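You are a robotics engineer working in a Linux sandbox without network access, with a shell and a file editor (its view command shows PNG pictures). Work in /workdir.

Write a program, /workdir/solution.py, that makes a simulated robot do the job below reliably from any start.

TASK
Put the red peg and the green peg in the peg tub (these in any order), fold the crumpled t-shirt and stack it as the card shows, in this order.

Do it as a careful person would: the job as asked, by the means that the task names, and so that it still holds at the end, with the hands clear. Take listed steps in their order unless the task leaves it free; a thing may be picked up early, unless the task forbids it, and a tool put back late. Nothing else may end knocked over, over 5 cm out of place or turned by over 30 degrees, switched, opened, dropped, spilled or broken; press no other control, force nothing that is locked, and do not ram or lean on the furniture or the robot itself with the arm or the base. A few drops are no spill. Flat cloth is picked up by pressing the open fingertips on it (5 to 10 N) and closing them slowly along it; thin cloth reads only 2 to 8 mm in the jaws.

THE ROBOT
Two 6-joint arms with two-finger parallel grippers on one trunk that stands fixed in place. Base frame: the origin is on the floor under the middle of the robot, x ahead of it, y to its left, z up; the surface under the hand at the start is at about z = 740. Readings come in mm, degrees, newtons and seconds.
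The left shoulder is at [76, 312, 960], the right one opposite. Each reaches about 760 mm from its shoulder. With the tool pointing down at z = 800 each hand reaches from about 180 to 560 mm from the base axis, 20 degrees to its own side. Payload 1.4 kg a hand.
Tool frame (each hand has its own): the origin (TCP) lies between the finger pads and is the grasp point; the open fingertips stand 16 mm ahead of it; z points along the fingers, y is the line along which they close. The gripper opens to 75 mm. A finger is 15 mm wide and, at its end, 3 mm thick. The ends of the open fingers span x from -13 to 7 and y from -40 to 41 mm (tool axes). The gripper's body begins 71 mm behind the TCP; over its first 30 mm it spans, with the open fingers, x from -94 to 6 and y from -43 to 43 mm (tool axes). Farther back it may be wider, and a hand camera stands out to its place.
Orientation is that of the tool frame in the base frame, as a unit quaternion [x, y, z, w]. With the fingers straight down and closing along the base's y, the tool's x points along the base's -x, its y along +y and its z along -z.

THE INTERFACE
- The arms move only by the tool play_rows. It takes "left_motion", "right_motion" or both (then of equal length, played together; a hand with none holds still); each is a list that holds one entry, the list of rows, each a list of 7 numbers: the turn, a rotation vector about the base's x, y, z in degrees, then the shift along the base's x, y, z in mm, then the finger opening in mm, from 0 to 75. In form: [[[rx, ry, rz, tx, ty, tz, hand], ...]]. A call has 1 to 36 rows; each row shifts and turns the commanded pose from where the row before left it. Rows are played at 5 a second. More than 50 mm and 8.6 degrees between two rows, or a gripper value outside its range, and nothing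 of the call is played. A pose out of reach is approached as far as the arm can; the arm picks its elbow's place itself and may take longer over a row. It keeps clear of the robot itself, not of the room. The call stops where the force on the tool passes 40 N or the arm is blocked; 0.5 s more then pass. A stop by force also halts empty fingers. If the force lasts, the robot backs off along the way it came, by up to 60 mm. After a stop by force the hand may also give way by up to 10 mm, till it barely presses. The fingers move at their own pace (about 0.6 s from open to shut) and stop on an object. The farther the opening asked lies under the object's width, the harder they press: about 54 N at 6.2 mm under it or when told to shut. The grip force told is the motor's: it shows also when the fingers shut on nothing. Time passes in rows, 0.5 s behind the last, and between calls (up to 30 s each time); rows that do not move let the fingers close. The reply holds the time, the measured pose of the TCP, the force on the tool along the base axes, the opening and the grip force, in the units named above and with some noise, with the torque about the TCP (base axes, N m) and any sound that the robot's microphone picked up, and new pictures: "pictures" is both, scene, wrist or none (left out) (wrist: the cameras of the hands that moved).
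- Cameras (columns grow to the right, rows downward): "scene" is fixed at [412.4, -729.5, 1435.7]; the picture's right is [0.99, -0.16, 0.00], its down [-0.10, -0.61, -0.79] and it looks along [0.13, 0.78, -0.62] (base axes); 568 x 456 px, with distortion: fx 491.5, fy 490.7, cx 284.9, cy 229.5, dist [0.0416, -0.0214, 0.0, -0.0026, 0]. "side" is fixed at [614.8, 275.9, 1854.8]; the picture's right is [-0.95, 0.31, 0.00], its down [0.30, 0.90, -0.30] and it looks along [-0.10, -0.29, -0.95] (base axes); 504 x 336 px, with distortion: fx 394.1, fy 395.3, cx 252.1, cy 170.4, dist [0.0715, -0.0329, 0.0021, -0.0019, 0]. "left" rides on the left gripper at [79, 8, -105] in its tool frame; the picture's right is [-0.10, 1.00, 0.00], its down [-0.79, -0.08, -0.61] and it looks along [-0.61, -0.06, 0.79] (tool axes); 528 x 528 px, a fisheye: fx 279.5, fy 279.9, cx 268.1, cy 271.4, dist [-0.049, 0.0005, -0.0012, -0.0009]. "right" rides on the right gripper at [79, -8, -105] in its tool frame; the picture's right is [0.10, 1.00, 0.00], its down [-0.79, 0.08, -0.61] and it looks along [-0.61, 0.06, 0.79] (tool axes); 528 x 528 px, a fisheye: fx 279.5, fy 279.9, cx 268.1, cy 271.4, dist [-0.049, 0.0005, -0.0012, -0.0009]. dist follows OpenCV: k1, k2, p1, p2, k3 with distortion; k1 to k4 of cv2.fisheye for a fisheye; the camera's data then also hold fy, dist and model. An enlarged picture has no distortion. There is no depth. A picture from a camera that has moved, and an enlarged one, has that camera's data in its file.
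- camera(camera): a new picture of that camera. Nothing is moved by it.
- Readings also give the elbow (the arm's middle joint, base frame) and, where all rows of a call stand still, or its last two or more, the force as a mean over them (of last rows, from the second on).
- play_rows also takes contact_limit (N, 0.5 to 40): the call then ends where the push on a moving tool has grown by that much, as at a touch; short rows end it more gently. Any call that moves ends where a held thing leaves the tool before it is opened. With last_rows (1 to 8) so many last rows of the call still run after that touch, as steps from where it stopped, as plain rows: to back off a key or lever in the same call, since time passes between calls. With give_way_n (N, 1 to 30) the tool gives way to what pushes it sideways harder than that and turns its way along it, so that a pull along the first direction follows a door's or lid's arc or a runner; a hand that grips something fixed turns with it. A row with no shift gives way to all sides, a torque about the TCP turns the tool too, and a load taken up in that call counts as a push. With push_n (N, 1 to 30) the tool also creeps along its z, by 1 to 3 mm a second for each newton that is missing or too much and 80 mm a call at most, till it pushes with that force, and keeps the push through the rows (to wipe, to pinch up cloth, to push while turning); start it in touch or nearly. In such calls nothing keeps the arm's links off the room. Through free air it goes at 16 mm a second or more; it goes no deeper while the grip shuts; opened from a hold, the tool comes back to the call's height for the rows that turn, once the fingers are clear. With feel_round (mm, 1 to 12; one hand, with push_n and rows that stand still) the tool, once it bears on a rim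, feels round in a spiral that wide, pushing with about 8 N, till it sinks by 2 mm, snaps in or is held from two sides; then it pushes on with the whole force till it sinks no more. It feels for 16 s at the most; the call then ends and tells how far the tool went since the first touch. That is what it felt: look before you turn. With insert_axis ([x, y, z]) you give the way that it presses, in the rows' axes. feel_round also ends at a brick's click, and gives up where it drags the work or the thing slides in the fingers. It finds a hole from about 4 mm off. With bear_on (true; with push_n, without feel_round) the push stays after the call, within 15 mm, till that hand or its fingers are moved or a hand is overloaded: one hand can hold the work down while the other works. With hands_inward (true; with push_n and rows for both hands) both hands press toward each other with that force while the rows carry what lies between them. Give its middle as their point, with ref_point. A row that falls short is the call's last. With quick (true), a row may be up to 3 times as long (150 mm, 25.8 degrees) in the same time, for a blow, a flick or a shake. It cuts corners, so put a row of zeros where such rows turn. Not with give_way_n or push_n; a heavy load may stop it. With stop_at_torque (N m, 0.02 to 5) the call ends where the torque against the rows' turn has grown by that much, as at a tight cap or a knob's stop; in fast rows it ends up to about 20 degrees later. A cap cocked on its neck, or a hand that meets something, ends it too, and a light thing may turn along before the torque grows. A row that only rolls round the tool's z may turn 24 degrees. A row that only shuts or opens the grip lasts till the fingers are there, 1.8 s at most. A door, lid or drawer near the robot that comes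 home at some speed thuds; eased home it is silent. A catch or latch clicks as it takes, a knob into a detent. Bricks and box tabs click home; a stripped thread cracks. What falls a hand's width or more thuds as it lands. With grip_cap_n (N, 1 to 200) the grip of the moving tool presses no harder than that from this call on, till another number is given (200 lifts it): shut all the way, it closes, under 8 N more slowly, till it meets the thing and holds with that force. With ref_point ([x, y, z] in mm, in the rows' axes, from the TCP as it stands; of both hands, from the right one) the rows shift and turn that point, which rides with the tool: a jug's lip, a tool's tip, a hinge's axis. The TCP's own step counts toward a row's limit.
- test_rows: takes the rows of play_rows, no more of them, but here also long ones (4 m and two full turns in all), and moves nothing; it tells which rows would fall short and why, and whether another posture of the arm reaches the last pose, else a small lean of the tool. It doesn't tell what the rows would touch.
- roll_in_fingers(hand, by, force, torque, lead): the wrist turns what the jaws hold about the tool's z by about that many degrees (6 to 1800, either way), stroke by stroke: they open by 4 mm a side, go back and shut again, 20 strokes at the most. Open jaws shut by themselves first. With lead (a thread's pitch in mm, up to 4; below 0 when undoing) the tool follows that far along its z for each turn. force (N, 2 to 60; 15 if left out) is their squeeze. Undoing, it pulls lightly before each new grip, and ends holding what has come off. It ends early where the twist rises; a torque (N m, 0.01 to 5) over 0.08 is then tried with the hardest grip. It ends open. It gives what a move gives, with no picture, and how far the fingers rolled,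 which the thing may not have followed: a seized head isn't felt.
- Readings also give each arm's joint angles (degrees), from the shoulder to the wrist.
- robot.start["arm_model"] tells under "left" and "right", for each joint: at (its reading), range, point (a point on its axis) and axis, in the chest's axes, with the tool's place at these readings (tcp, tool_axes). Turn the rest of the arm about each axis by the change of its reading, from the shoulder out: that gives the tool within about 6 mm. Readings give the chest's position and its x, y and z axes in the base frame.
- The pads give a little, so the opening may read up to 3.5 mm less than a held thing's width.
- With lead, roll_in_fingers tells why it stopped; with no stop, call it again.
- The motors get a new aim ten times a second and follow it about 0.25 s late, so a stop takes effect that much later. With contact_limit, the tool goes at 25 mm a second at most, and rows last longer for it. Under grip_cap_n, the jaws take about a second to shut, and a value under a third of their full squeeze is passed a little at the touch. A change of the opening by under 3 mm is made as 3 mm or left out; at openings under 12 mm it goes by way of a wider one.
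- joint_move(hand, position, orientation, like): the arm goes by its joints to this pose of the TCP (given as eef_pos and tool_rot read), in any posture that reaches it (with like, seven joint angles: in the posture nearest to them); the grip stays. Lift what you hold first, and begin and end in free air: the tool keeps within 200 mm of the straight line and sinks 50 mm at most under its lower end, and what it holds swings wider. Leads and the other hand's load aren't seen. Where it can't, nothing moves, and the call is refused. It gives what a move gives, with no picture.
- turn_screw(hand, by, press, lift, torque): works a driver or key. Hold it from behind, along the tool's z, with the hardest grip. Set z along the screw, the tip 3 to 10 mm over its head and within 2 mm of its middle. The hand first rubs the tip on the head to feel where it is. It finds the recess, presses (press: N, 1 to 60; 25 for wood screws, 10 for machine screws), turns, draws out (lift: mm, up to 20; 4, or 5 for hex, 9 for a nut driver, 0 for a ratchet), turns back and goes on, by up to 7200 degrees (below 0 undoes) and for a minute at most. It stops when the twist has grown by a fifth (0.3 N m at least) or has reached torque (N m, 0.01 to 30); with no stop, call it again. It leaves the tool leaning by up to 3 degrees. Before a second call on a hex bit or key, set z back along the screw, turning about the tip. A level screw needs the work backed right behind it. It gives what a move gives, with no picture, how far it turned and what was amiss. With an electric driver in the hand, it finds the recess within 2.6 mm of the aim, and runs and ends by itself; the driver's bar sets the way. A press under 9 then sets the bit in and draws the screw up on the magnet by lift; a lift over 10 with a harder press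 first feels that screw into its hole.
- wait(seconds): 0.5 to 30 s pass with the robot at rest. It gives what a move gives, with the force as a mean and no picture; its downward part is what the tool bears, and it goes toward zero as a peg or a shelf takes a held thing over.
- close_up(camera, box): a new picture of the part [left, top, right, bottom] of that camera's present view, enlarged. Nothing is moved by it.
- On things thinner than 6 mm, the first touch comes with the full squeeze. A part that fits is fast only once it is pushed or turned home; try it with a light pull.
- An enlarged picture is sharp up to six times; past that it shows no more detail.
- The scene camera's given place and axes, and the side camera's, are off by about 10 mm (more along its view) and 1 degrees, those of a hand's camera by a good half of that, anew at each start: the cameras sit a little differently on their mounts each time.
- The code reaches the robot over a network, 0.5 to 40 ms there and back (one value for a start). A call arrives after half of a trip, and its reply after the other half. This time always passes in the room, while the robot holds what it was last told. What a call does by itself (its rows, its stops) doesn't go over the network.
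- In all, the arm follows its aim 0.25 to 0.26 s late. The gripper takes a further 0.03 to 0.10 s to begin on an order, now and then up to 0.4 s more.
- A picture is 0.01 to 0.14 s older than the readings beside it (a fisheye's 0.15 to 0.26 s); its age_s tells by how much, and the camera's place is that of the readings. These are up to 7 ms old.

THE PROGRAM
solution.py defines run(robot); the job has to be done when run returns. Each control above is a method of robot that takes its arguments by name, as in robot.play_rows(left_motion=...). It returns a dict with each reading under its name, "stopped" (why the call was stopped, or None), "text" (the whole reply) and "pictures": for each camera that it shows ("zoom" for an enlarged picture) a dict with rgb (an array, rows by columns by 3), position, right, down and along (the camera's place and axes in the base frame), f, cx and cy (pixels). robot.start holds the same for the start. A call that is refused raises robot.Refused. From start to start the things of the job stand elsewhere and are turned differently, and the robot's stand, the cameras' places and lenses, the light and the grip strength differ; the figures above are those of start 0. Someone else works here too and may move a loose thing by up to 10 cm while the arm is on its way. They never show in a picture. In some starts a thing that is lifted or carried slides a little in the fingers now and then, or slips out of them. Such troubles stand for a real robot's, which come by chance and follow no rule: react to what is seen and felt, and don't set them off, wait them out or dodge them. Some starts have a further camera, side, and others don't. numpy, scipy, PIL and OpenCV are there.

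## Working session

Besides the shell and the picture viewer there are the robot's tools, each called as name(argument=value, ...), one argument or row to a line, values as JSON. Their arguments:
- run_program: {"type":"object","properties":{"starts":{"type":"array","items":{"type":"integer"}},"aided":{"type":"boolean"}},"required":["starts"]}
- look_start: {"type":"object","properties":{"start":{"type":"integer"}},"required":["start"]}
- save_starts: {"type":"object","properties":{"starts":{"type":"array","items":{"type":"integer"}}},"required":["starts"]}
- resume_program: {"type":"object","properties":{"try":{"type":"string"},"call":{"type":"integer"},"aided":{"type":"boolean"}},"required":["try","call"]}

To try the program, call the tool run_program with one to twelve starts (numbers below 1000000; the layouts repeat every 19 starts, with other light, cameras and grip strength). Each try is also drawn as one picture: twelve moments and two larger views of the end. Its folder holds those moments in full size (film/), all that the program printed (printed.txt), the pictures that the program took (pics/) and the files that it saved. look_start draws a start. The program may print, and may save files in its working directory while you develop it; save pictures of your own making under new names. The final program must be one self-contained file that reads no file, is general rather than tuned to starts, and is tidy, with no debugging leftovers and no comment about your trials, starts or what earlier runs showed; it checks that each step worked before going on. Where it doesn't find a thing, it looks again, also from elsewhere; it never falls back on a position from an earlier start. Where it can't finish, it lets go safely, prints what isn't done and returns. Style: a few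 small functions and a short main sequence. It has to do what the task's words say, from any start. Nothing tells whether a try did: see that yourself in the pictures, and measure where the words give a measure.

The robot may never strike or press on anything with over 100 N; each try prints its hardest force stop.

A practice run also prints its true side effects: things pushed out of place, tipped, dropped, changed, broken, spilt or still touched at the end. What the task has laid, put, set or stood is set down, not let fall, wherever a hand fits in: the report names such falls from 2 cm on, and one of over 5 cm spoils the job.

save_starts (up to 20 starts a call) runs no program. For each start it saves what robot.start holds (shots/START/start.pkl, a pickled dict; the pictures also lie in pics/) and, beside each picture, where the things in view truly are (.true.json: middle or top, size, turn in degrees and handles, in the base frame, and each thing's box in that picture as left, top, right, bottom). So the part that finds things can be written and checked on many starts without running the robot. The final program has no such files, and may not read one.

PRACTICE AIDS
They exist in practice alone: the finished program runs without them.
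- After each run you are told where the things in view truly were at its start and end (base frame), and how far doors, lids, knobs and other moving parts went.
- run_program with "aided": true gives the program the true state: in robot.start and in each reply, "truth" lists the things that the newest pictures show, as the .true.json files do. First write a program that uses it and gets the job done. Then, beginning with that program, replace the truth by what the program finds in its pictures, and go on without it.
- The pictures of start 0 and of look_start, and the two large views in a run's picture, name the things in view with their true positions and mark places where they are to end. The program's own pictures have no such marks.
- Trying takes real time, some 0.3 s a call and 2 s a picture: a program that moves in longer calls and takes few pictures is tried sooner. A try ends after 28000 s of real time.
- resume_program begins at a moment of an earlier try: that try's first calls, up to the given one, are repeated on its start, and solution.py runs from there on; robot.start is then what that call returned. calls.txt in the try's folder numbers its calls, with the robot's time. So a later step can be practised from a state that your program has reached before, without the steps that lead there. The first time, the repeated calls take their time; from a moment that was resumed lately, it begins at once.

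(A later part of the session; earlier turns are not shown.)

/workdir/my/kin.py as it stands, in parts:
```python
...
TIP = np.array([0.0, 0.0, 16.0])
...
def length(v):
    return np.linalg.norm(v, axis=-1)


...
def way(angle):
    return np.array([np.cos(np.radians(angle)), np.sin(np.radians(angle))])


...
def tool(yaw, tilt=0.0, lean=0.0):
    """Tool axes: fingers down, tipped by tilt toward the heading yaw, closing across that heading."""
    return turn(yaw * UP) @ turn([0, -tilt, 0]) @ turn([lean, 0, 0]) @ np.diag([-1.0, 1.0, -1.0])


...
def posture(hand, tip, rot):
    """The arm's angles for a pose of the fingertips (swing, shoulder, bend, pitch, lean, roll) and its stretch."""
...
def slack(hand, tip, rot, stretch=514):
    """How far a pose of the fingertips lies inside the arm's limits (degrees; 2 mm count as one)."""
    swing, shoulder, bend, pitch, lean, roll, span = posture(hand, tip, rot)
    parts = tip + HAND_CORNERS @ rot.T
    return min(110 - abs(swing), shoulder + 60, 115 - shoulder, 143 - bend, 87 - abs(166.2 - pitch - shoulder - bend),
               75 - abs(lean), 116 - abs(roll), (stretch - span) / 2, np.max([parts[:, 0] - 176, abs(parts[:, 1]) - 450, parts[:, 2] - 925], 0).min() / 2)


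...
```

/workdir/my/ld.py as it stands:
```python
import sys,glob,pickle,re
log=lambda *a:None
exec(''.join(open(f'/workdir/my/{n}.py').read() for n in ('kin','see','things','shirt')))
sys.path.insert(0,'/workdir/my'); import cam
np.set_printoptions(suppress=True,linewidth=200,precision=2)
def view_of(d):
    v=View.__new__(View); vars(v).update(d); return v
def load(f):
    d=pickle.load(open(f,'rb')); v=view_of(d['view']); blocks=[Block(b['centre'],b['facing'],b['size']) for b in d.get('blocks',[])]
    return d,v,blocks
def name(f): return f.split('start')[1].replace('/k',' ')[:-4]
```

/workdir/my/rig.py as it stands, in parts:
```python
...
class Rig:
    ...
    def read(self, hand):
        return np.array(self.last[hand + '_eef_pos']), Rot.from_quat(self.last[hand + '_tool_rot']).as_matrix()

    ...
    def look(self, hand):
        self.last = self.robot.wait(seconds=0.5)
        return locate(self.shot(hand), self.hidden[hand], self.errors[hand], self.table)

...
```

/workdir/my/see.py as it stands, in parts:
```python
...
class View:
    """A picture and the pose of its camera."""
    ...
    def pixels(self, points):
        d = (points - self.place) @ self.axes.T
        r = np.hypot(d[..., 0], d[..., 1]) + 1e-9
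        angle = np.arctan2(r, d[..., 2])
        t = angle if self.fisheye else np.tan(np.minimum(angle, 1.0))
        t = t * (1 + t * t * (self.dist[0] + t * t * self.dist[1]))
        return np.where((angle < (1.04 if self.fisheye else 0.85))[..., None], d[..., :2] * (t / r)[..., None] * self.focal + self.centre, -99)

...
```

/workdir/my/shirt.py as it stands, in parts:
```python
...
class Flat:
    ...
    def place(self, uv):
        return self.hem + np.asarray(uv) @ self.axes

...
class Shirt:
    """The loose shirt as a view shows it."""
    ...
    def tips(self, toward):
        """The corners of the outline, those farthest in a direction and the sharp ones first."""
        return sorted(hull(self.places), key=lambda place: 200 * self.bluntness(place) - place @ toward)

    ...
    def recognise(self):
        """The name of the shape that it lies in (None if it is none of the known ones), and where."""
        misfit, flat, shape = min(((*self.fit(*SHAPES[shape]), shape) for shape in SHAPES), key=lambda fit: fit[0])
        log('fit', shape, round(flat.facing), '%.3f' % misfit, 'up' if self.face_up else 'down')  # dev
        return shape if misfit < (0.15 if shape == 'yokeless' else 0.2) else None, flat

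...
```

```bash
cd /workdir; cat runs/032_start2/printed.txt | head -30; grep -o "'name': '[^']*'" runs/032_start*/log.txt | cut -d: -f3 | sort | uniq -c; tail -1 runs/032_start2/log.txt | cut -c1-1500
```

```text
[] 2
     24  'folded yellow t-shirt'
     12  'green peg'
     16  'peg tub'
     12  'red peg'
     12  'yellow t-shirt'
[{'name': 'red peg', 'centre': [518.0, 55.0, 751.0], 'size': [72.0, 21.0, 15.0], 'yaw': -128.0, 'tilt': 0, 'foot_top_z': [744.0, 759.0]}, {'name': 'peg tub', 'top': [520.0, 37.0, 744.0], 'size': [112.0, 82.0], 'yaw': -123.0}, {'name': 'green peg', 'centre': [522.0, 20.0, 751.0], 'size': [72.0, 21.0, 15.0], 'yaw': -133.0, 'tilt': 90, 'foot_top_z': [738.0, 765.0]}, {'name': 'yellow t-shirt', 'centre': [242.0, 143.0, 786.0], 'corners': [[358.0, 233.0, 784.0], [181.0, 260.0, 778.0], [167.0, 9.0, 801.0], [324.0, 15.0, 788.0]], 'top_z': 826.0, 'own_corners': [[337.0, 218.0, 742.0], [305.0, 15.0, 742.0], [260.0, 52.0, 787.0], [243.0, 200.0, 791.0]], 'lies_open': 0.34, 'neck': [351.0, 179.0, 791.0]}, {'name': 'folded yellow t-shirt', 'centre': [280.0, 123.0, 771.0], 'size': [189.0, 229.0, 21.0], 'yaw': -87.0, 'tilt': 0, 'foot_top_z': [761.0, 782.0]}, {'name': 'folded yellow t-shirt', 'centre': [293.0, 118.0, 750.0], 'size': [189.0, 229.0, 21.0], 'yaw': -90.0, 'tilt': 0, 'foot_top_z': [738.0, 762.0]}, {'name': 'peg tub', 'centre': [520.0, 37.0, 762.0], 'size': [130.0, 100.0, 45.0], 'yaw': -123.0, 'tilt': 0, 'foot_top_z': [740.0, 785.0]}]
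```

View /workdir/runs/032_start2/film.png

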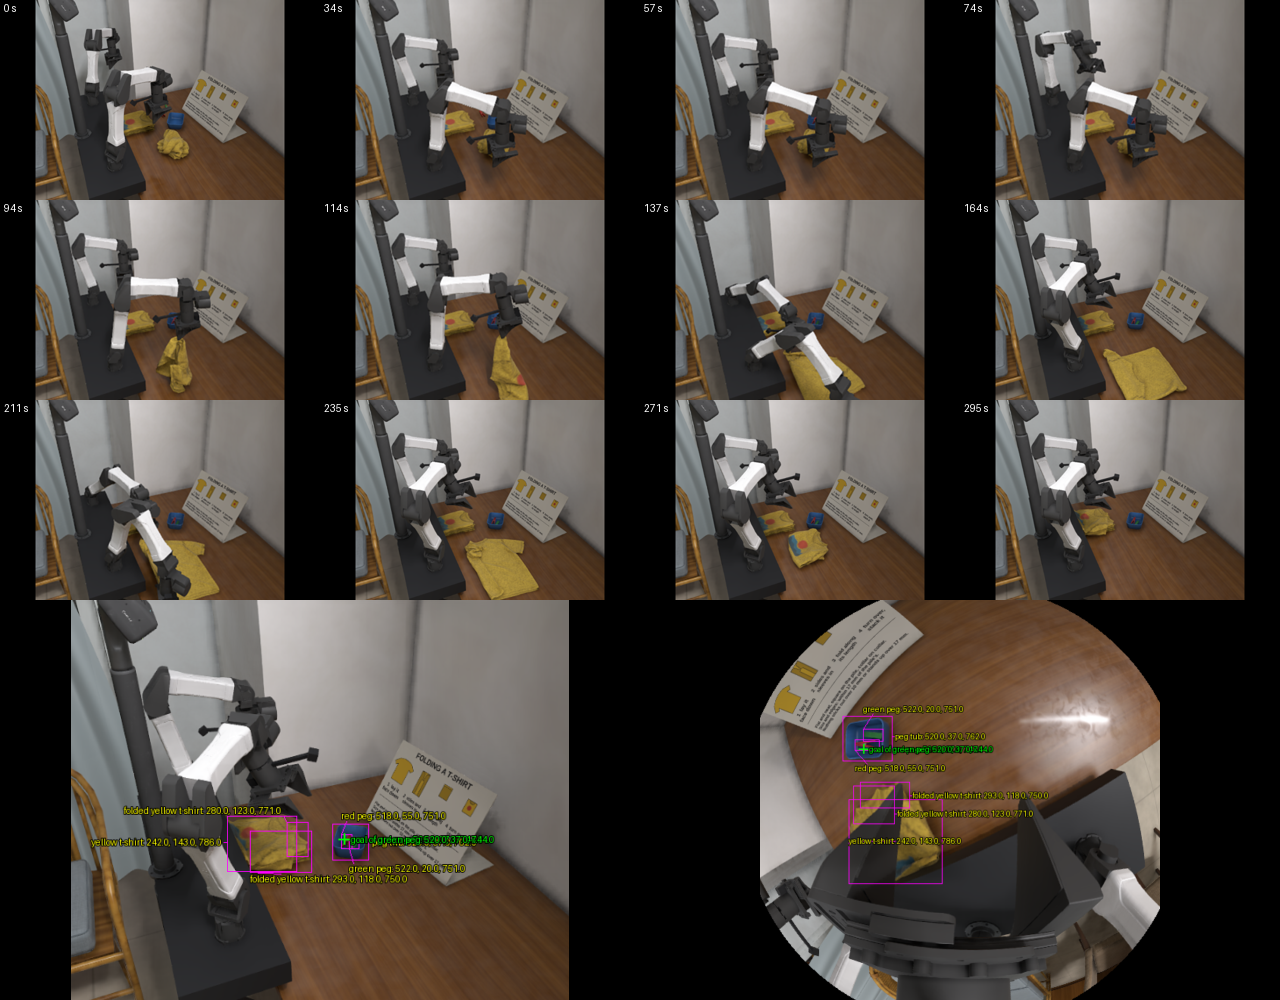

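```bash
cd /workdir
cat > /tmp/a.py <<'E'
exec(open('/workdir/my/ld.py').read())
for f in sorted(glob.glob('/workdir/runs/03[12]_start*/k*look.pkl'),key=lambda f:(f.split('/')[3][:3],int(f.split('start')[1].split('/')[0]),f)):
    d,v,b=load(f); s=Shirt(v,b); t=d['truth']
    if not t: continue
    P=np.array(t['own_corners']+[t['neck']])[:,:2]; N=['H1','H2','S1','S2','N']
    L,R=s.tips(way(90))[0],s.tips(way(-90))[0]
    who=lambda q:'%s%3d'%(N[length(P-q).argmin()].ljust(2),length(P-q).min())
    shape,flat=s.recognise()
    area=lambda q,r:(length(s.places-q)<r).sum()*4/(np.pi*r*r)
    print(f.split('/')[3][:3],name(f)[:-5].ljust(6),who(L),who(R),'%3d'%length(L-R),' '.join('%.2f/%.2f'%(area(L,r),area(R,r)) for r in (25,50,100)),shape or '',int(s.face_up) if shape else '')
E
python3 /tmp/a.py
```

```text
031 0 01   H2112 H1 49 233 0.41/0.37 0.35/0.38 0.28/0.36  
031 0 02   H1104 S1 30 349 0.37/0.32 0.35/0.29 0.29/0.26  
031 0 03   S1 31 H1  3 481 0.32/0.32 0.26/0.26 0.22/0.23  
031 0 04   H1 11 S1 16 499 0.31/0.25 0.21/0.21 0.14/0.20  
031 0 05   H1  3 S1 11 522 0.31/0.32 0.25/0.24 0.19/0.22 mirrored 1
031 0 06   S1  8 H1  5 524 0.38/0.26 0.31/0.22 0.22/0.18  
031 0 07   S1  6 H1 12 520 0.40/0.28 0.34/0.23 0.28/0.18 diagonal 0
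031 0 08   S1 19 S2 23 492 0.37/0.36 0.27/0.23 0.18/0.15 yokeless 0
031 0 09   N  61 H1 23 483 0.36/0.26 0.36/0.26 0.37/0.26 whole 1
031 0 10   H1 12 S1 42 477 0.35/0.35 0.28/0.29 0.20/0.20  
031 1 01   H2103 H1 53 235 0.42/0.38 0.36/0.35 0.28/0.35  
031 1 02   H1 83 S1 20 363 0.43/0.29 0.36/0.21 0.27/0.18  
031 1 03   S1 20 S2 14 470 0.29/0.35 0.20/0.30 0.17/0.29  
031 1 04   S2 19 H2 16 489 0.34/0.36 0.26/0.25 0.19/0.18  
031 1 05   H2  3 N  45 471 0.28/0.35 0.21/0.35 0.16/0.31  
031 1 06   N  36 H2 18 463 0.43/0.28 0.39/0.26 0.33/0.24  
031 1 07   N  32 H2 23 479 0.31/0.33 0.30/0.21 0.27/0.18  
031 1 08   H2 14 S2 13 463 0.34/0.27 0.27/0.20 0.20/0.19  
031 1 09   H2 14 S2  9 494 0.31/0.32 0.24/0.29 0.19/0.25 mirrored 0
031 1 10   H1 18 S1  9 479 0.30/0.41 0.28/0.36 0.27/0.31  
031 2 01   H2109 H1 72 238 0.40/0.41 0.35/0.36 0.28/0.33  
031 2 02   H1118 S1 30 326 0.41/0.33 0.35/0.33 0.28/0.27  
031 2 03   S1 18 S2 18 480 0.35/0.34 0.29/0.31 0.22/0.29  
031 2 04   S2 10 H2 15 488 0.36/0.28 0.29/0.25 0.22/0.22  
031 2 05   S2  3 H2 14 508 0.34/0.31 0.29/0.25 0.25/0.19 diagonal 1
031 2 06   S2  8 S1 26 478 0.33/0.34 0.21/0.24 0.16/0.16 yokeless 0
031 2 07   N  53 H2 11 423 0.36/0.32 0.37/0.28 0.39/0.27 whole 0
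031 2 09   N  51 H1 62 460 0.34/0.35 0.34/0.32 0.32/0.31  
031 2 10   H1 51 S2 69 428 0.33/0.35 0.26/0.31 0.19/0.33  
031 2 11   N  88 H1 52 414 0.30/0.33 0.24/0.35 0.18/0.34  
031 2 12   H1 41 N  62 446 0.27/0.27 0.20/0.26 0.15/0.22  
031 2 13   N  67 H1 61 440 0.37/0.30 0.32/0.27 0.26/0.25  
031 2 14   N  48 H2130 466 0.39/0.28 0.29/0.24 0.23/0.22  
031 2 15   N  31 H2131 462 0.43/0.27 0.32/0.24 0.26/0.22 diagonal 0
031 2 16   H2115 S2 93 430 0.27/0.38 0.20/0.36 0.13/0.38  
031 2 17   S1 76 S2 33 392 0.39/0.33 0.36/0.31 0.27/0.28  
031 2 18   S2 10 S1 38 402 0.33/0.34 0.31/0.28 0.28/0.20  
031 3 01   H2 99 H1 73 240 0.41/0.41 0.36/0.36 0.29/0.34  
031 3 02   H1 92 S1 16 355 0.41/0.25 0.37/0.25 0.30/0.24  
031 3 03   S1 26 H1  9 460 0.41/0.27 0.31/0.26 0.18/0.23  
031 3 04   S1 21 H1 15 516 0.32/0.29 0.28/0.23 0.24/0.18 diagonal 0
031 3 05   S1 13 S2 36 506 0.36/0.32 0.24/0.22 0.16/0.15 yokeless 0
031 3 06   N  49 H1 36 472 0.36/0.26 0.37/0.25 0.40/0.26 whole 1
031 3 07   H1 23 S1119 494 0.32/0.35 0.24/0.30 0.18/0.26  
031 3 08   S1 91 H1 29 469 0.37/0.38 0.32/0.28 0.24/0.22  
031 3 09   N  90 H1 30 498 0.42/0.40 0.33/0.28 0.26/0.16  
031 3 10   N 112 H1 55 508 0.31/0.28 0.25/0.19 0.22/0.15  
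031 4 01   N 102 H1 80 236 0.40/0.41 0.35/0.36 0.29/0.33  
031 4 02   H1101 N  64 364 0.39/0.35 0.35/0.30 0.27/0.29  
031 4 03   N  75 H1 47 446 0.42/0.30 0.35/0.25 0.30/0.22  
031 4 04   N  72 H2 70 456 0.39/0.24 0.34/0.22 0.27/0.19  
031 4 05   N  79 H2 79 446 0.40/0.26 0.34/0.27 0.29/0.23  
031 4 06   N  84 H2 81 452 0.37/0.41 0.31/0.38 0.26/0.30  
031 4 07   H2119 S2 42 440 0.34/0.41 0.26/0.38 0.18/0.36  
031 4 08   S2  5 H2 75 406 0.40/0.42 0.38/0.38 0.32/0.32  
031 4 09   H2 85 S2 20 420 0.44/0.33 0.38/0.29 0.29/0.26  
031 4 10   H2 70 S2 10 444 0.27/0.40 0.24/0.34 0.22/0.28  
031 5 01   H2103 H1 73 242 0.42/0.41 0.36/0.35 0.29/0.34  
031 5 02   H1 93 S1 25 353 0.38/0.32 0.35/0.29 0.30/0.26  
031 5 03   S1 32 S2 28 460 0.39/0.27 0.34/0.21 0.23/0.20  
031 5 04   S1 23 S2 27 488 0.30/0.34 0.25/0.28 0.21/0.21 yokeless 0
031 5 05   N  52 H1 25 439 0.36/0.31 0.36/0.28 0.38/0.28 whole 1
031 5 06   H1 24 S1 27 510 0.34/0.32 0.24/0.24 0.18/0.24  
031 5 07   S1 19 S2 23 477 0.32/0.33 0.26/0.24 0.18/0.23  
031 5 08   S1 12 S2 18 480 0.38/0.34 0.29/0.23 0.19/0.19 yokeless 0
031 5 09   N  49 H1 19 462 0.38/0.30 0.38/0.28 0.40/0.27 whole 1
031 5 10   H1 16 S1 32 504 0.32/0.31 0.23/0.30 0.15/0.28  
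031 6 01   H2 92 H1 77 238 0.40/0.40 0.35/0.35 0.29/0.32  
031 6 02   H1 89 S1 29 376 0.40/0.26 0.36/0.25 0.28/0.29  
031 6 03   S1 28 H1  9 452 0.29/0.29 0.23/0.25 0.16/0.22  
031 6 04   H1  7 N  43 484 0.35/0.23 0.26/0.28 0.17/0.28  
031 6 05   H1 14 N  49 488 0.31/0.31 0.25/0.27 0.21/0.25  
031 6 06   N  43 H1 65 444 0.35/0.39 0.28/0.38 0.21/0.40  
031 6 07   H1 80 S1 21 434 0.42/0.36 0.35/0.32 0.27/0.27  
031 6 08   H1 55 S1 16 474 0.34/0.31 0.28/0.28 0.24/0.25 mirrored 1
031 6 09   H1 63 S1 15 474 0.33/0.31 0.29/0.28 0.25/0.25 mirrored 1
031 7 01   N 100 H1 77 240 0.43/0.42 0.37/0.36 0.29/0.34  
031 7 02   H1 74 S1 26 401 0.37/0.29 0.32/0.26 0.24/0.25  
031 7 03   S1 29 H1 18 465 0.35/0.34 0.29/0.32 0.20/0.32  
031 7 04   H1 19 S1 36 512 0.33/0.34 0.25/0.29 0.18/0.22  
031 7 05   S1 21 S2 14 440 0.32/0.38 0.27/0.32 0.22/0.29  
031 7 06   S2 12 H2 15 473 0.37/0.30 0.32/0.27 0.21/0.23  
031 7 07   S2  9 H2 27 509 0.39/0.33 0.31/0.27 0.26/0.22 diagonal 1
031 7 08   S2 13 S1 37 502 0.29/0.37 0.20/0.27 0.15/0.17 yokeless 0
031 7 09   N  55 H2 49 456 0.39/0.28 0.37/0.27 0.36/0.27 whole 0
031 7 10   H2 34 S2 21 460 0.35/0.29 0.28/0.25 0.20/0.25  
031 8 01   H2102 H1 67 244 0.36/0.41 0.34/0.36 0.28/0.34  
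031 8 02   H1114 S1 13 375 0.41/0.36 0.36/0.31 0.29/0.27  
031 8 03   S1  8 H1 28 507 0.33/0.39 0.27/0.29 0.19/0.22  
031 8 04   H1 34 S1 16 459 0.35/0.33 0.28/0.30 0.19/0.30  
031 8 05   S1 19 H1 20 478 0.37/0.31 0.31/0.28 0.23/0.35  
031 8 06   S1  6 H1 22 512 0.26/0.30 0.21/0.19 0.19/0.15 diagonal 0
031 8 07   S1 14 S2 43 498 0.33/0.31 0.23/0.21 0.14/0.14 yokeless 0
031 8 08   N  46 H1 56 461 0.37/0.30 0.37/0.29 0.37/0.29 whole 1
031 8 09   H1 26 S1 36 494 0.34/0.43 0.25/0.39 0.18/0.33  
031 8 10   S1 41 S2 41 486 0.37/0.31 0.32/0.30 0.22/0.30  
031 10 01  H2101 S2 83 238 0.40/0.42 0.35/0.37 0.29/0.34  
031 10 02  H1 80 N  65 353 0.39/0.34 0.34/0.33 0.27/0.28  
031 10 03  N  53 H2 20 426 0.27/0.34 0.26/0.36 0.21/0.37  
031 10 04  H2 11 S2  9 503 0.37/0.35 0.31/0.30 0.22/0.27  
031 10 05  H2 15 S2 27 520 0.39/0.33 0.26/0.22 0.17/0.18 mirrored 0
031 10 06  S2 10 H2  9 485 0.30/0.34 0.21/0.25 0.15/0.18  
031 10 07  H2 10 N  53 468 0.33/0.36 0.25/0.37 0.19/0.37  
031 10 08  N  53 H1 72 429 0.32/0.34 0.30/0.29 0.25/0.27  
031 10 09  H1  2 S1 13 486 0.33/0.33 0.28/0.28 0.21/0.22  
031 10 10  S1 15 H1 60 481 0.36/0.34 0.31/0.30 0.24/0.27  
031 12 01  N 109 S2 75 240 0.42/0.41 0.36/0.38 0.29/0.34  
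031 12 02  H1 96 S1  7 394 0.40/0.32 0.35/0.29 0.29/0.28  
031 12 03  S1 14 H1  7 471 0.38/0.34 0.32/0.23 0.25/0.21  
031 12 04  S1 13 H1 12 528 0.37/0.29 0.32/0.22 0.28/0.18 diagonal 0
031 12 05  S1 31 S2 24 496 0.31/0.28 0.26/0.19 0.18/0.13 yokeless 0
031 12 06  S1 22 H1  7 431 0.39/0.29 0.31/0.27 0.23/0.29  
031 12 07  H1 23 S1  2 442 0.31/0.37 0.29/0.33 0.20/0.31  
031 12 08  S1 12 S2 15 479 0.33/0.33 0.29/0.29 0.22/0.27  
031 12 09  S2 17 S1  8 478 0.35/0.37 0.28/0.32 0.21/0.26  
031 12 10  S1 11 H1  4 510 0.36/0.33 0.28/0.24 0.21/0.19  
031 16 01  N 109 H1 47 240 0.42/0.39 0.37/0.38 0.29/0.37  
031 16 02  H1 73 N  62 349 0.43/0.34 0.39/0.33 0.33/0.28  
031 16 03  N  43 H1 80 447 0.36/0.26 0.31/0.22 0.26/0.27  
031 16 04  N  10 H2106 448 0.24/0.31 0.26/0.27 0.24/0.24  
031 16 05  H2115 S2 90 450 0.29/0.37 0.24/0.33 0.21/0.29  
031 16 06  S2 63 S1 39 420 0.41/0.26 0.33/0.28 0.24/0.35  
031 16 07  S2 51 H1157 420 0.41/0.28 0.36/0.26 0.29/0.24 mirrored 0
031 16 08  H1125 N  68 438 0.35/0.28 0.28/0.29 0.20/0.31  
031 16 09  H2129 N  68 444 0.34/0.25 0.27/0.21 0.19/0.19  
031 16 10  H1136 N  67 444 0.33/0.25 0.27/0.22 0.21/0.19  
032 0 01   N 109 H1 47 233 0.40/0.39 0.35/0.38 0.28/0.37  
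032 0 02   H1 98 S1 16 359 0.39/0.26 0.37/0.21 0.32/0.17  
032 0 03   S1 29 H1 80 433 0.30/0.27 0.27/0.22 0.21/0.27  
032 0 04   S1 11 H1 22 487 0.26/0.30 0.23/0.27 0.22/0.28 diagonal 0
032 0 05   S1  7 S2 31 500 0.32/0.26 0.21/0.17 0.15/0.14 yokeless 0
032 1 01   H2106 H1 50 235 0.40/0.38 0.35/0.36 0.28/0.36  
032 1 02   H1 96 S1  2 376 0.39/0.29 0.33/0.23 0.25/0.19  
032 1 03   S1 10 H1 10 486 0.32/0.30 0.27/0.31 0.22/0.31  
032 1 04   S1  6 H1 15 512 0.28/0.32 0.25/0.26 0.22/0.20 diagonal 0
032 1 05   S1  6 S2 12 472 0.35/0.32 0.22/0.26 0.16/0.19 yokeless 0
032 2 01   H2109 H1 72 238 0.40/0.41 0.35/0.36 0.28/0.33  
032 2 02   H1108 S1 17 346 0.38/0.33 0.33/0.28 0.26/0.20  
032 2 03   S1 13 H1  7 479 0.32/0.28 0.29/0.23 0.21/0.17  
032 2 04   S1  6 H1  7 496 0.29/0.28 0.23/0.20 0.21/0.17 diagonal 0
032 2 05   S1  1 S2 17 482 0.33/0.32 0.28/0.23 0.19/0.15 yokeless 0
032 3 01   H2 97 H1 73 240 0.41/0.41 0.36/0.36 0.29/0.34  
032 3 02   H1 95 S1 24 356 0.42/0.29 0.37/0.25 0.32/0.21  
032 3 03   S1 28 S2 17 478 0.31/0.35 0.23/0.30 0.16/0.25  
032 3 04   S1 10 S2 30 502 0.33/0.35 0.24/0.27 0.20/0.21 yokeless 1
032 4 01   N 100 H1 82 236 0.40/0.42 0.36/0.36 0.29/0.33  
032 4 02   H1101 S1 16 373 0.40/0.36 0.36/0.32 0.30/0.29  
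032 4 03   S1 29 S2 26 464 0.36/0.34 0.30/0.26 0.21/0.22  
032 4 04   S1 18 S2 25 498 0.34/0.31 0.26/0.23 0.18/0.15 yokeless 0
032 5 01   H2102 H1 75 244 0.38/0.40 0.34/0.36 0.28/0.34  
032 5 02   H1101 S1 13 364 0.41/0.33 0.35/0.28 0.28/0.23  
032 5 03   S1 25 S2 46 458 0.39/0.42 0.33/0.36 0.24/0.30  
032 5 04   S1 14 S2 23 488 0.35/0.30 0.26/0.28 0.17/0.22 yokeless 0
032 6 01   H2 92 H1 73 237 0.42/0.39 0.36/0.33 0.29/0.33  
032 6 02   H1 95 S1 25 347 0.40/0.29 0.35/0.26 0.28/0.23  
032 6 03   S1 27 H1  8 472 0.29/0.29 0.22/0.27 0.16/0.26  
032 6 04   S1 23 H1 12 510 0.28/0.29 0.24/0.23 0.21/0.18 diagonal 0
032 6 05   S1  3 S2 30 502 0.34/0.29 0.26/0.19 0.20/0.15 yokeless 0
032 7 01   H2 98 H1 77 240 0.41/0.42 0.36/0.36 0.30/0.34  
032 7 02   H1 89 S1 70 394 0.38/0.34 0.34/0.32 0.26/0.27  
032 7 03   N  62 H1  9 440 0.41/0.39 0.36/0.31 0.29/0.22  
032 7 04   N  33 H1 38 456 0.36/0.31 0.40/0.29 0.35/0.24  
032 7 05   S2 45 S1 21 436 0.41/0.33 0.31/0.31 0.23/0.31  
032 7 06   S2 39 S1 20 472 0.37/0.35 0.29/0.28 0.25/0.21 yokeless 0
032 8 01   H2 99 H1 68 242 0.40/0.40 0.36/0.36 0.29/0.34  
032 8 02   H1115 S1 13 369 0.39/0.34 0.33/0.29 0.28/0.27  
032 8 03   S1 14 S2 22 506 0.31/0.28 0.27/0.23 0.21/0.24  
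032 8 04   S1  3 S2 27 498 0.38/0.33 0.30/0.21 0.21/0.15 yokeless 0
032 10 01  H2101 S2 83 239 0.41/0.41 0.36/0.37 0.29/0.33  
032 10 02  H1101 S1 12 398 0.45/0.31 0.39/0.28 0.33/0.27  
032 10 03  S1 13 S2 20 456 0.37/0.44 0.29/0.38 0.21/0.29  
032 10 04  S1 22 S2 17 470 0.38/0.35 0.27/0.28 0.18/0.19 yokeless 0
032 12 01  H2108 H1 77 241 0.41/0.42 0.36/0.38 0.29/0.34  
032 12 02  H1 78 S1 20 382 0.38/0.30 0.30/0.31 0.23/0.29  
032 12 03  S1 18 S2 45 428 0.30/0.35 0.24/0.31 0.19/0.28  
032 12 04  S1 10 S2 17 487 0.30/0.32 0.25/0.28 0.18/0.23 yokeless 0
032 16 01  N 109 H1 46 239 0.40/0.40 0.36/0.39 0.29/0.37  
032 16 02  H1 95 S1 37 338 0.36/0.31 0.36/0.26 0.34/0.23  
032 16 03  S1 39 S2 40 418 0.38/0.36 0.29/0.30 0.21/0.31  
032 16 04  S2  9 H2 20 429 0.36/0.35 0.26/0.30 0.19/0.29  
032 16 05  S2 12 H2 12 499 0.30/0.32 0.24/0.30 0.24/0.25 diagonal 1
032 16 06  S1 15 H1 53 492 0.39/0.39 0.29/0.36 0.21/0.29  
032 16 07  S1  4 H1 12 516 0.36/0.37 0.24/0.32 0.18/0.26  
```

```bash
cd /workdir; for s in 0 1 2 3 4 5 8 10 12; do echo "$s: $(grep -e '^held' -e '^near' -e '^far' -e '^strip' -e '^stretch' runs/032_start$s/log.txt | sed -e 's/np.float64//g; s/\([0-9]\.[0-9][0-9]\)[0-9]*/\1/g' | tail -6 | tr '\n' '|')"; done; H=3 G="(140,-720),(700,-60)" python3 my/show.py 2 4 runs/031_start0/k05* runs/031_start1/k09* runs/031_start10/k05* runs/031_start6/k08* runs/032_start0/k04* runs/032_start1/k04* runs/032_start2/k04* runs/032_start6/k04*  runs/031_start2/k05* runs/031_start7/k07* runs/032_start16/k05* runs/031_start12/k04* runs/032_start3/k04* runs/032_start4/k04* runs/032_start8/k04* runs/031_start2/k06*
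```

```text
0: stretch 352 8 [ 0. -1. -0.] [-4.  4. -6.]|stretch 377 13 [-2.  2. -4.] [ 4. -2.  6.]|held [ 369.3 -538.3] 88.38 0.23 ((0.09), (92.33)) [ 58.2 374.6]|near [ 370.2 -531.4] 88.08 0.03 ((0.02), (97.20))|far [-238.   297.5] [ 30.  324.3] 0.1|strip ((0.03), (92.88)) ((-0.06), (-66.51))|
1: stretch 465 10 [-0.  0. -1.] [-4.  7. -7.]|stretch 301 2 [-2.  3. -5.] [ 5. -2.  6.]|stretch 326 4 [-2.  4. -5.] [ 4. -4.  6.]|stretch 351 4 [-4.  4. -5.] [-5.  4. -8.]|stretch 376 11 [-1. -0. -2.] [-1.  3. -1.]|held [ 347.6 -539.1] 94.90 0.37 ((-0.06), (80.52)) [ -4.  373.7]|
2: stretch 326 4 [-1. -0. -0.] [-3.  4. -6.]|stretch 351 10 [-2.  3. -6.] [ 5. -3.  6.]|held [ 353.5 -516.2] 89.21 0.33 ((0.09), (76.99)) [ 35.5 349.3]|near [ 353.8 -514.6] 89.32 0.03 ((0.05), (81.66))|far [-248.4  319.5] [ 40.4 406.2] 0.3|strip ((0.07), (77.20)) ((0.06), (-98.19))|
3: stretch 389 7 [ 0. -1.  0.] [-4.  4. -5.]|stretch 414 12 [ 1. -2. -0.] [ 4. -4.  6.]|held [ 370.6 -560.3] 96.65 0.34 ((-0.10), (103.36)) [  3.4 398.1]|near [ 370.8 -575.4] 97.65 0.15 ((-0.07), (93.69))|far [-220.8  282.5] [ 12.8 305.9] 0.1|strip ((-0.06), (89.10)) ((-0.02), (-86.73))|
4: stretch 368 6 [-2.  2. -3.] [-5.  5. -6.]|stretch 393 11 [ 1. -3.  1.] [ 3. -1.  6.]|held [ 358.7 -554.9] 85.73 0.19 ((0.08), (90.94)) [ 64.5 390.7]|near [ 358.2 -555.7] 85.96 0.06 ((0.07), (85.22))|far [-241.7  293.4] [ 33.7 348.5] 0.2|strip ((0.06), (79.40)) ((-0.11), (-52.95))|
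5: stretch 351 6 [ 2. -3.  2.] [-3.  4. -6.]|stretch 376 9 [ 2. -2.  1.] [-2.  3. -4.]|held [ 364.2 -563.2] 89.79 0.19 ((0.00), (99.16)) [ 46.9 402.4]|near [ 361.4 -561.4] 88.54 0.07 ((0.05), (90.38))|far [-197.7  352.5] [-10.3 408.7] 0.3|strip ((0.05), (79.82)) ((0.22), (-151.66))|
8: stretch 383 9 [ 2. -3.  1.] [-3.  3. -4.]|stretch 408 16 [-3.  3. -4.] [-1.  3. -1.]|held [ 376.8 -553.6] 88.09 0.25 ((0.00), (113.83)) [ 70.7 391.5]|near [ 373.7 -543.5] 87.40 0.09 ((0.04), (102.18))|far [-241.   254.7] [ 33.  336.9] 0.3|strip ((0.01), (100.37)) ((-0.15), (-40.16))|
10: stretch 341 5 [-1.  0. -1.] [-4.  5. -6.]|stretch 366 11 [-0. -0. -2.] [-4.  5. -6.]|held [ 366.3 -517.3] 90.33 0.28 ((0.05), (96.19)) [ 43.4 353.4]|near [ 365.3 -513.2] 90.22 0.09 ((-0.01), (100.89))|far [-251.9  320.2] [ 43.9 379.4] 0.2|strip ((0.00), (97.41)) ((-0.09), (-60.55))|
12: stretch 357 2 [-1.  1. -1.] [-5.  4. -8.]|stretch 382 10 [ 0. -1.  0.] [ 3. -1.  4.]|held [ 361.7 -544.9] 89.97 0.24 ((0.04), (90.10)) [ 39.  382.2]|near [ 357.4 -542.7] 88.47 0.06 ((0.08), (80.32))|far [-213.8  334.5] [  5.8 356.5] 0.1|strip ((0.08), (80.64)) ((-0.01), (-84.63))|
```

View /workdir/my/a.png

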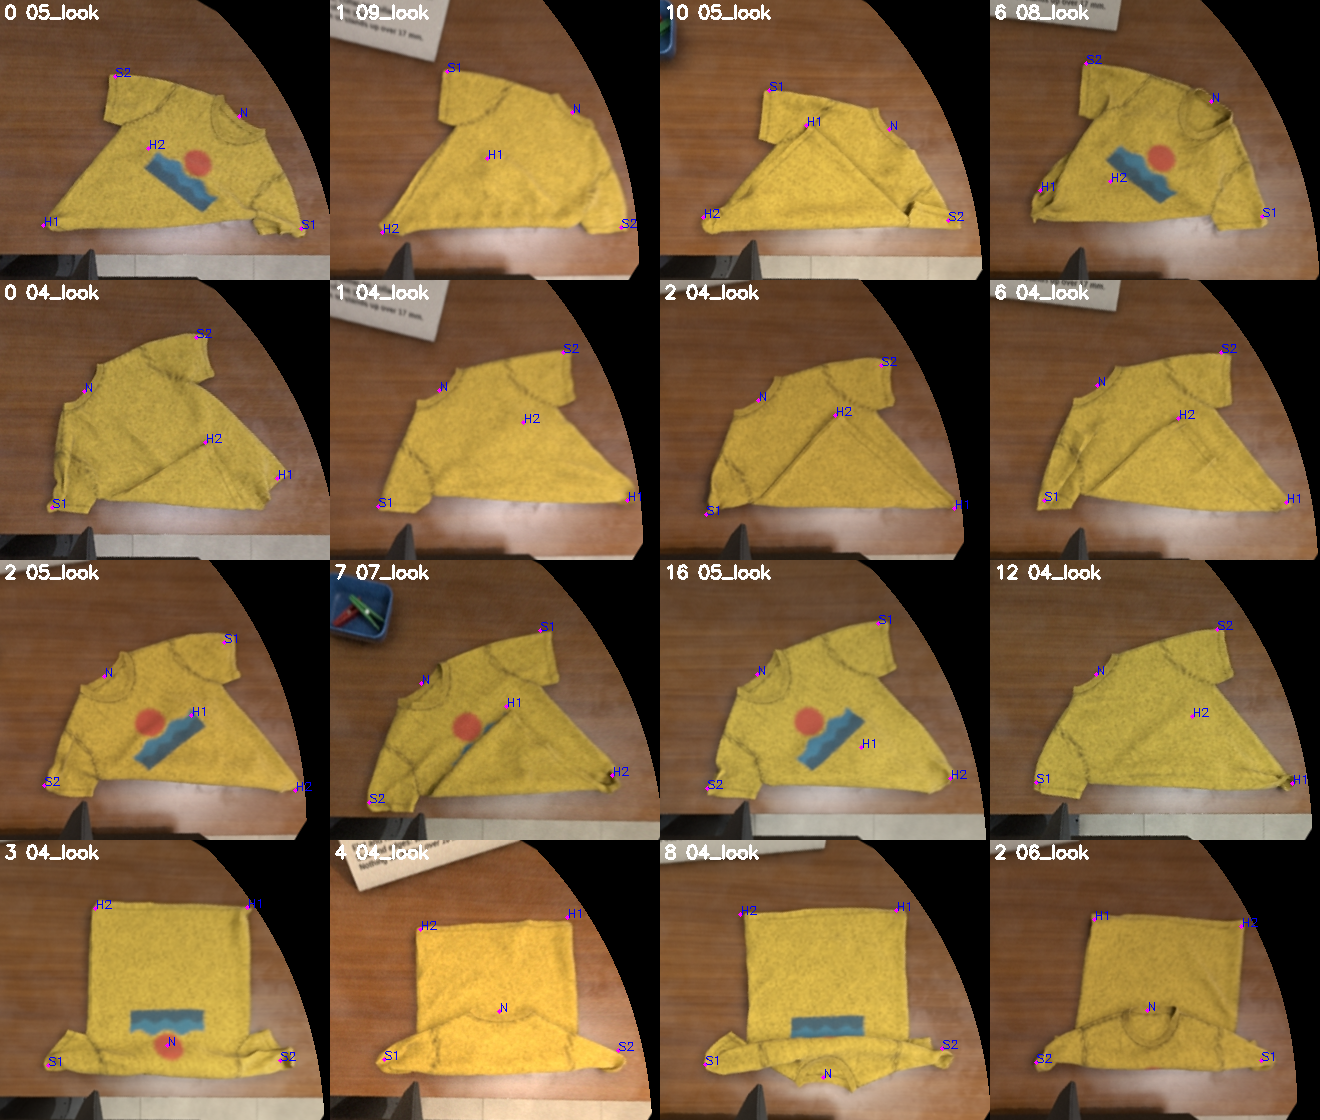

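```bash
cd /workdir; cat my/coll.py; cat > /tmp/a.py <<'E'
exec(open('/workdir/my/ld.py').read())
C={}; exec(open("/workdir/my/coll.py").read(),C)
import json
table,hidden=pickle.load(open('/workdir/runs/032_start0/rig.pkl','rb'))
d=pickle.load(open('/workdir/shots/0/start.pkl','rb'))
def cam_at(hand,wp):
    p=dict(d['pictures'][hand]); R0=Rot.from_quat(d[hand+'_tool_rot']).as_matrix(); R=tool(*wp[3:6]); pos=np.array(wp[:3])-R@TIP
    p['position']=pos+R@R0.T@(np.array(p['position'])-d[hand+'_eef_pos'])
    for k in ('right','down','along'): p[k]=R@R0.T@np.array(p[k])
    return View(p,hidden[hand])
P=np.array([[x,y,743] for x in (235,280,360,450,530,610) for y in range(-600,-119,40)],float)
near=P[:,0]<300
res=[]
for x in (240,300,360):
  for y in (-140,-80,-20,40):
    for z in (1000,1060,1120):
      for yaw in range(-180,51,15):
        for tilt in range(-45,31,15):
          for lean in (-30,-15,0,15,30,45):
            wp=(x,y,z,yaw,tilt,lean)
            if slack('left',np.array(wp[:3],float),tool(*wp[3:]),495)<4: continue
            v=cam_at('left',wp); uv=v.pixels(P); ok=(uv>0).all(1)&(uv<527).all(1)
            ok[ok]&=~v.hidden[uv[ok,1].astype(int),uv[ok,0].astype(int)]
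            res.append((ok.mean()+ok[near].mean()-length(v.place-(270,-450,740))/3000,ok.mean(),wp,v.place,v.axes[2]))
res.sort(key=lambda r:-r[0])
for r in res[:25]: print('%.2f %.2f'%r[:2],r[2],r[3].round(),r[4].round(2),round(C['gap'](np.r_[r[2],0],np.r_[322,-490,764,-10,0,0,0])))
E
python3 /tmp/a.py
```

```text
exec(open('/workdir/my/c2.py').read().split("A,B,K=[],[],[]")[0].replace("for f in sorted(glob","for f in [] and sorted(glob"))
_d=np.load('/workdir/my/caps.npz'); X=_d['x'].reshape(-1,7).copy(); F=_d['F']
X[0]=(0,18,0,-25,25,-80,8); X[1]=(0,-18,0,-25,-25,-80,8)
X=np.r_[X,[[-80,-28,-102,-80,28,-102,15],[-9,-28,-102,-9,28,-102,15],[79,0,-130,79,0,-135,18]]]; F=np.r_[F,0,0,0]
def segd(p1,q1,p2,q2):
    d1,d2,r=q1-p1,q2-p2,p1-p2
    a,e,f,c,b=(d1*d1).sum(-1)+1e-6,(d2*d2).sum(-1)+1e-6,(d2*r).sum(-1),(d1*r).sum(-1),(d1*d2).sum(-1)
    s=np.clip((b*f-c*e)/(a*e-b*b+1e-6),0,1); t=np.clip((b*s+f)/e,0,1); s=np.clip((b*t-c)/a,0,1)
    return length(r+d1*s[...,None]-d2*t[...,None])
def caps_of(hand,p):
    M=frames(hand,p)[F]
    return [np.einsum('cij,cj->ci',M,np.c_[q,np.ones(len(q))]) for q in (X[:,:3],X[:,3:6])]
def cgap(a,b): return (segd(a[0][:,None],a[1][:,None],b[0][None],b[1][None])-X[:,6][:,None]-X[:,6][None]).min()
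def gap(L,R): return cgap(caps_of('left',L),caps_of('right',R))
def P(xy,h,yaw,tilt=0,lean=0): return np.array([xy[0],xy[1],TABLE+h,yaw,tilt,lean,0.])
def sl(hand,p): return slack(hand,p[:3],tool(*p[3:6]))
1.84 1.00 (240, -140, 1000, 15, 30, -30) [ 108. -107. 1047.] [ 1. -0. -0.] 195
1.84 1.00 (240, -140, 1000, 15, 15, -15) [ 127. -131. 1090.] [ 1. -0. -1.] 143
1.83 1.00 (240, -140, 1000, 0, 30, -15) [ 114. -102. 1059.] [ 1. -0. -0.] 157
1.83 1.00 (300, -140, 1000, 45, -15, -30) [ 217. -129. 1118.] [ 1. -0. -1.] 208
1.83 1.00 (300, -140, 1000, -15, 30, -15) [ 188.  -71. 1059.] [ 1. -0. -0.] 159
1.83 1.00 (240, -140, 1000, 30, 0, -30) [ 138. -122. 1101.] [ 1. -0. -1.] 204
1.83 1.00 (240, -140, 1000, 0, 30, -30) [ 121.  -74. 1047.] [ 1. -0. -0.] 203
1.83 1.00 (300, -140, 1000, 15, 0, -30) [ 206.  -97. 1101.] [ 1. -0. -1.] 215
1.83 1.00 (240, -140, 1000, -15, 30, -15) [ 128.  -71. 1059.] [ 1. -0. -0.] 165
1.83 1.00 (360, -140, 1000, 45, -30, -30) [ 300. -106. 1127.] [ 0. -0. -1.] 222
1.83 1.00 (240, -140, 1000, -30, 30, 0) [ 132.  -69. 1064.] [ 1. -1. -0.] 136
1.83 1.00 (300, -140, 1000, -30, 30, -15) [ 210.  -44. 1059.] [ 1. -1. -0.] 169
1.83 1.00 (300, -140, 1000, -45, 30, 0) [ 214.  -44. 1064.] [ 1. -1. -0.] 136
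1.83 1.00 (240, -140, 1000, -180, -30, 15) [ 250. -116. 1142.] [-0. -0. -1.] 202
1.83 1.00 (240, -140, 1000, -15, 30, -30) [ 142.  -45. 1047.] [ 1. -1. -0.] 207
1.82 1.00 (240, -140, 1060, 15, 30, -30) [ 108. -107. 1107.] [ 1. -0. -0.] 195
1.82 1.00 (300, -140, 1000, -165, -15, 15) [ 338. -105. 1135.] [-0. -0. -1.] 134
1.82 1.00 (240, -140, 1000, -90, 30, 45) [ 160.  -26. 1038.] [ 1. -1. -0.] 190
1.82 0.99 (300, -140, 1000, 15, 15, -30) [ 184. -103. 1077.] [ 1. -0. -0.] 193
1.82 1.00 (240, -140, 1000, -30, 30, -15) [ 150.  -44. 1059.] [ 1. -1. -0.] 169
1.82 1.00 (300, -80, 1000, -60, 30, 45) [ 174.  -21. 1038.] [ 1. -0. -0.] 149
1.82 1.00 (300, -80, 1000, -15, 30, 0) [ 177.  -40. 1064.] [ 1. -0. -0.] 171
1.82 1.00 (300, -80, 1000, -45, 30, 30) [ 175.  -31. 1054.] [ 1. -0. -0.] 135
1.82 1.00 (300, -80, 1000, -30, 30, 15) [ 177.  -37. 1062.] [ 1. -0. -0.] 143
1.82 1.00 (300, -140, 1000, -105, 30, 45) [ 252.   -9. 1038.] [ 0. -1. -0.] 187
```

```bash
cd /workdir; cat >> /tmp/a.py <<'E'
print()
for wp in [(300,-100,1040,-165,-15,15),(300,-80,1060,-165,-18,15),(300,-110,1020,-150,-12,22),(300,-100,1040,-150,-12,25),(290,-90,1050,-150,-14,25),(335,110,1110,-140,-17,18),(300,-100,1020,-45,20,0)]:
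    v=cam_at('left',wp); uv=v.pixels(P); ok=(uv>0).all(1)&(uv<527).all(1); ok[ok]&=~v.hidden[uv[ok,1].astype(int),uv[ok,0].astype(int)]
    print(wp,round(slack('left',np.array(wp[:3],float),tool(*wp[3:]),495),1),np.round(posture('left',np.array(wp[:3],float),tool(*wp[3:]))),ok.mean().round(2),v.place.round(),(100*v.axes[2]).round(),round(C['gap'](np.r_[wp,0],np.r_[322,-490,764,-10,0,0,0])))
    print(ok.reshape(6,-1)[::-1,::-1].astype(int).tolist() if ok.mean()<1 else '')
E
sed -i 's/^for x in (240,300,360)/for x in ()/' /tmp/a.py; python3 /tmp/a.py
```

```text
(300, -100, 1040, -165, -15, 15) 9.4 [ -69.   27.   45.   17.   13. -100.  476.] 1.0 [ 338.  -65. 1175.] [-34. -24. -91.] 164

(300, -80, 1060, -165, -18, 15) 9.3 [ -69.   23.   48.   17.   16. -100.  471.] 1.0 [ 332.  -46. 1197.] [-29. -23. -93.] 183

(300, -110, 1020, -150, -12, 22) 14.5 [-70.  27.  51.  20.  15. -85. 466.] 0.95 [ 328.  -50. 1148.] [-26. -43. -87.] 156
[[1, 1, 1, 1, 1, 1, 1, 1, 1, 1, 1, 1, 1], [1, 1, 1, 1, 1, 1, 1, 1, 1, 1, 1, 1, 1], [1, 1, 1, 1, 1, 1, 1, 1, 1, 1, 1, 1, 1], [1, 1, 1, 1, 1, 1, 1, 1, 1, 1, 1, 1, 1], [1, 1, 1, 1, 1, 1, 1, 0, 1, 1, 1, 1, 1], [1, 1, 1, 1, 1, 1, 1, 0, 0, 0, 1, 1, 1]]
(300, -100, 1040, -150, -12, 25) 18.3 [-70.  22.  55.  23.  15. -86. 458.] 0.97 [ 325.  -34. 1166.] [-24. -46. -85.] 173
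[[1, 1, 1, 1, 1, 1, 1, 1, 1, 1, 1, 1, 1], [1, 1, 1, 1, 1, 1, 1, 1, 1, 1, 1, 1, 1], [1, 1, 1, 1, 1, 1, 1, 1, 1, 1, 1, 1, 1], [1, 1, 1, 1, 1, 1, 1, 1, 1, 1, 1, 1, 1], [1, 1, 1, 1, 1, 1, 1, 1, 1, 1, 1, 1, 1], [1, 1, 1, 1, 1, 1, 1, 1, 0, 0, 1, 1, 1]]
(290, -90, 1050, -150, -14, 25) 19.8 [-72.  20.  56.  23.  18. -85. 455.] 0.96 [ 311.  -27. 1178.] [-22. -45. -87.] 185
[[1, 1, 1, 1, 1, 1, 1, 1, 1, 1, 1, 1, 1], [1, 1, 1, 1, 1, 1, 1, 1, 1, 1, 1, 1, 1], [1, 1, 1, 1, 1, 1, 1, 1, 1, 1, 1, 1, 1], [1, 1, 1, 1, 1, 1, 1, 1, 1, 1, 1, 1, 1], [1, 1, 1, 1, 1, 1, 1, 0, 1, 1, 1, 1, 1], [1, 1, 1, 1, 1, 1, 1, 1, 0, 0, 1, 1, 1]]
(335, 110, 1110, -140, -17, 18) 3.7 [-51.  -1.  65.  19.  16. -94. 434.] 0.73 [ 348.  160. 1245.] [-15. -37. -91.] 339
[[1, 1, 1, 1, 1, 1, 1, 1, 1, 1, 1, 1, 1], [1, 1, 1, 1, 1, 1, 1, 1, 1, 1, 1, 1, 1], [1, 1, 1, 1, 1, 1, 1, 1, 1, 1, 1, 1, 1], [1, 1, 0, 0, 1, 1, 1, 1, 1, 1, 1, 1, 1], [1, 1, 1, 0, 0, 0, 0, 0, 0, 0, 0, 0, 0], [1, 1, 1, 1, 0, 0, 0, 0, 0, 0, 0, 0, 0]]
(300, -100, 1020, -45, 20, 0) -8.0 [-60.  44.  16.  19.   5.  14. 511.] 0.96 [ 223.  -13. 1106.] [ 55. -64. -53.] 154
[[1, 1, 1, 1, 1, 1, 1, 1, 1, 1, 1, 1, 1], [1, 1, 1, 1, 1, 1, 1, 1, 1, 1, 1, 1, 1], [1, 1, 1, 1, 1, 1, 1, 1, 1, 1, 0, 0, 0], [1, 1, 1, 1, 1, 1, 1, 1, 1, 1, 1, 1, 1], [1, 1, 1, 1, 1, 1, 1, 1, 1, 1, 1, 1, 1], [1, 1, 1, 1, 1, 1, 1, 1, 1, 1, 1, 1, 1]]
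```

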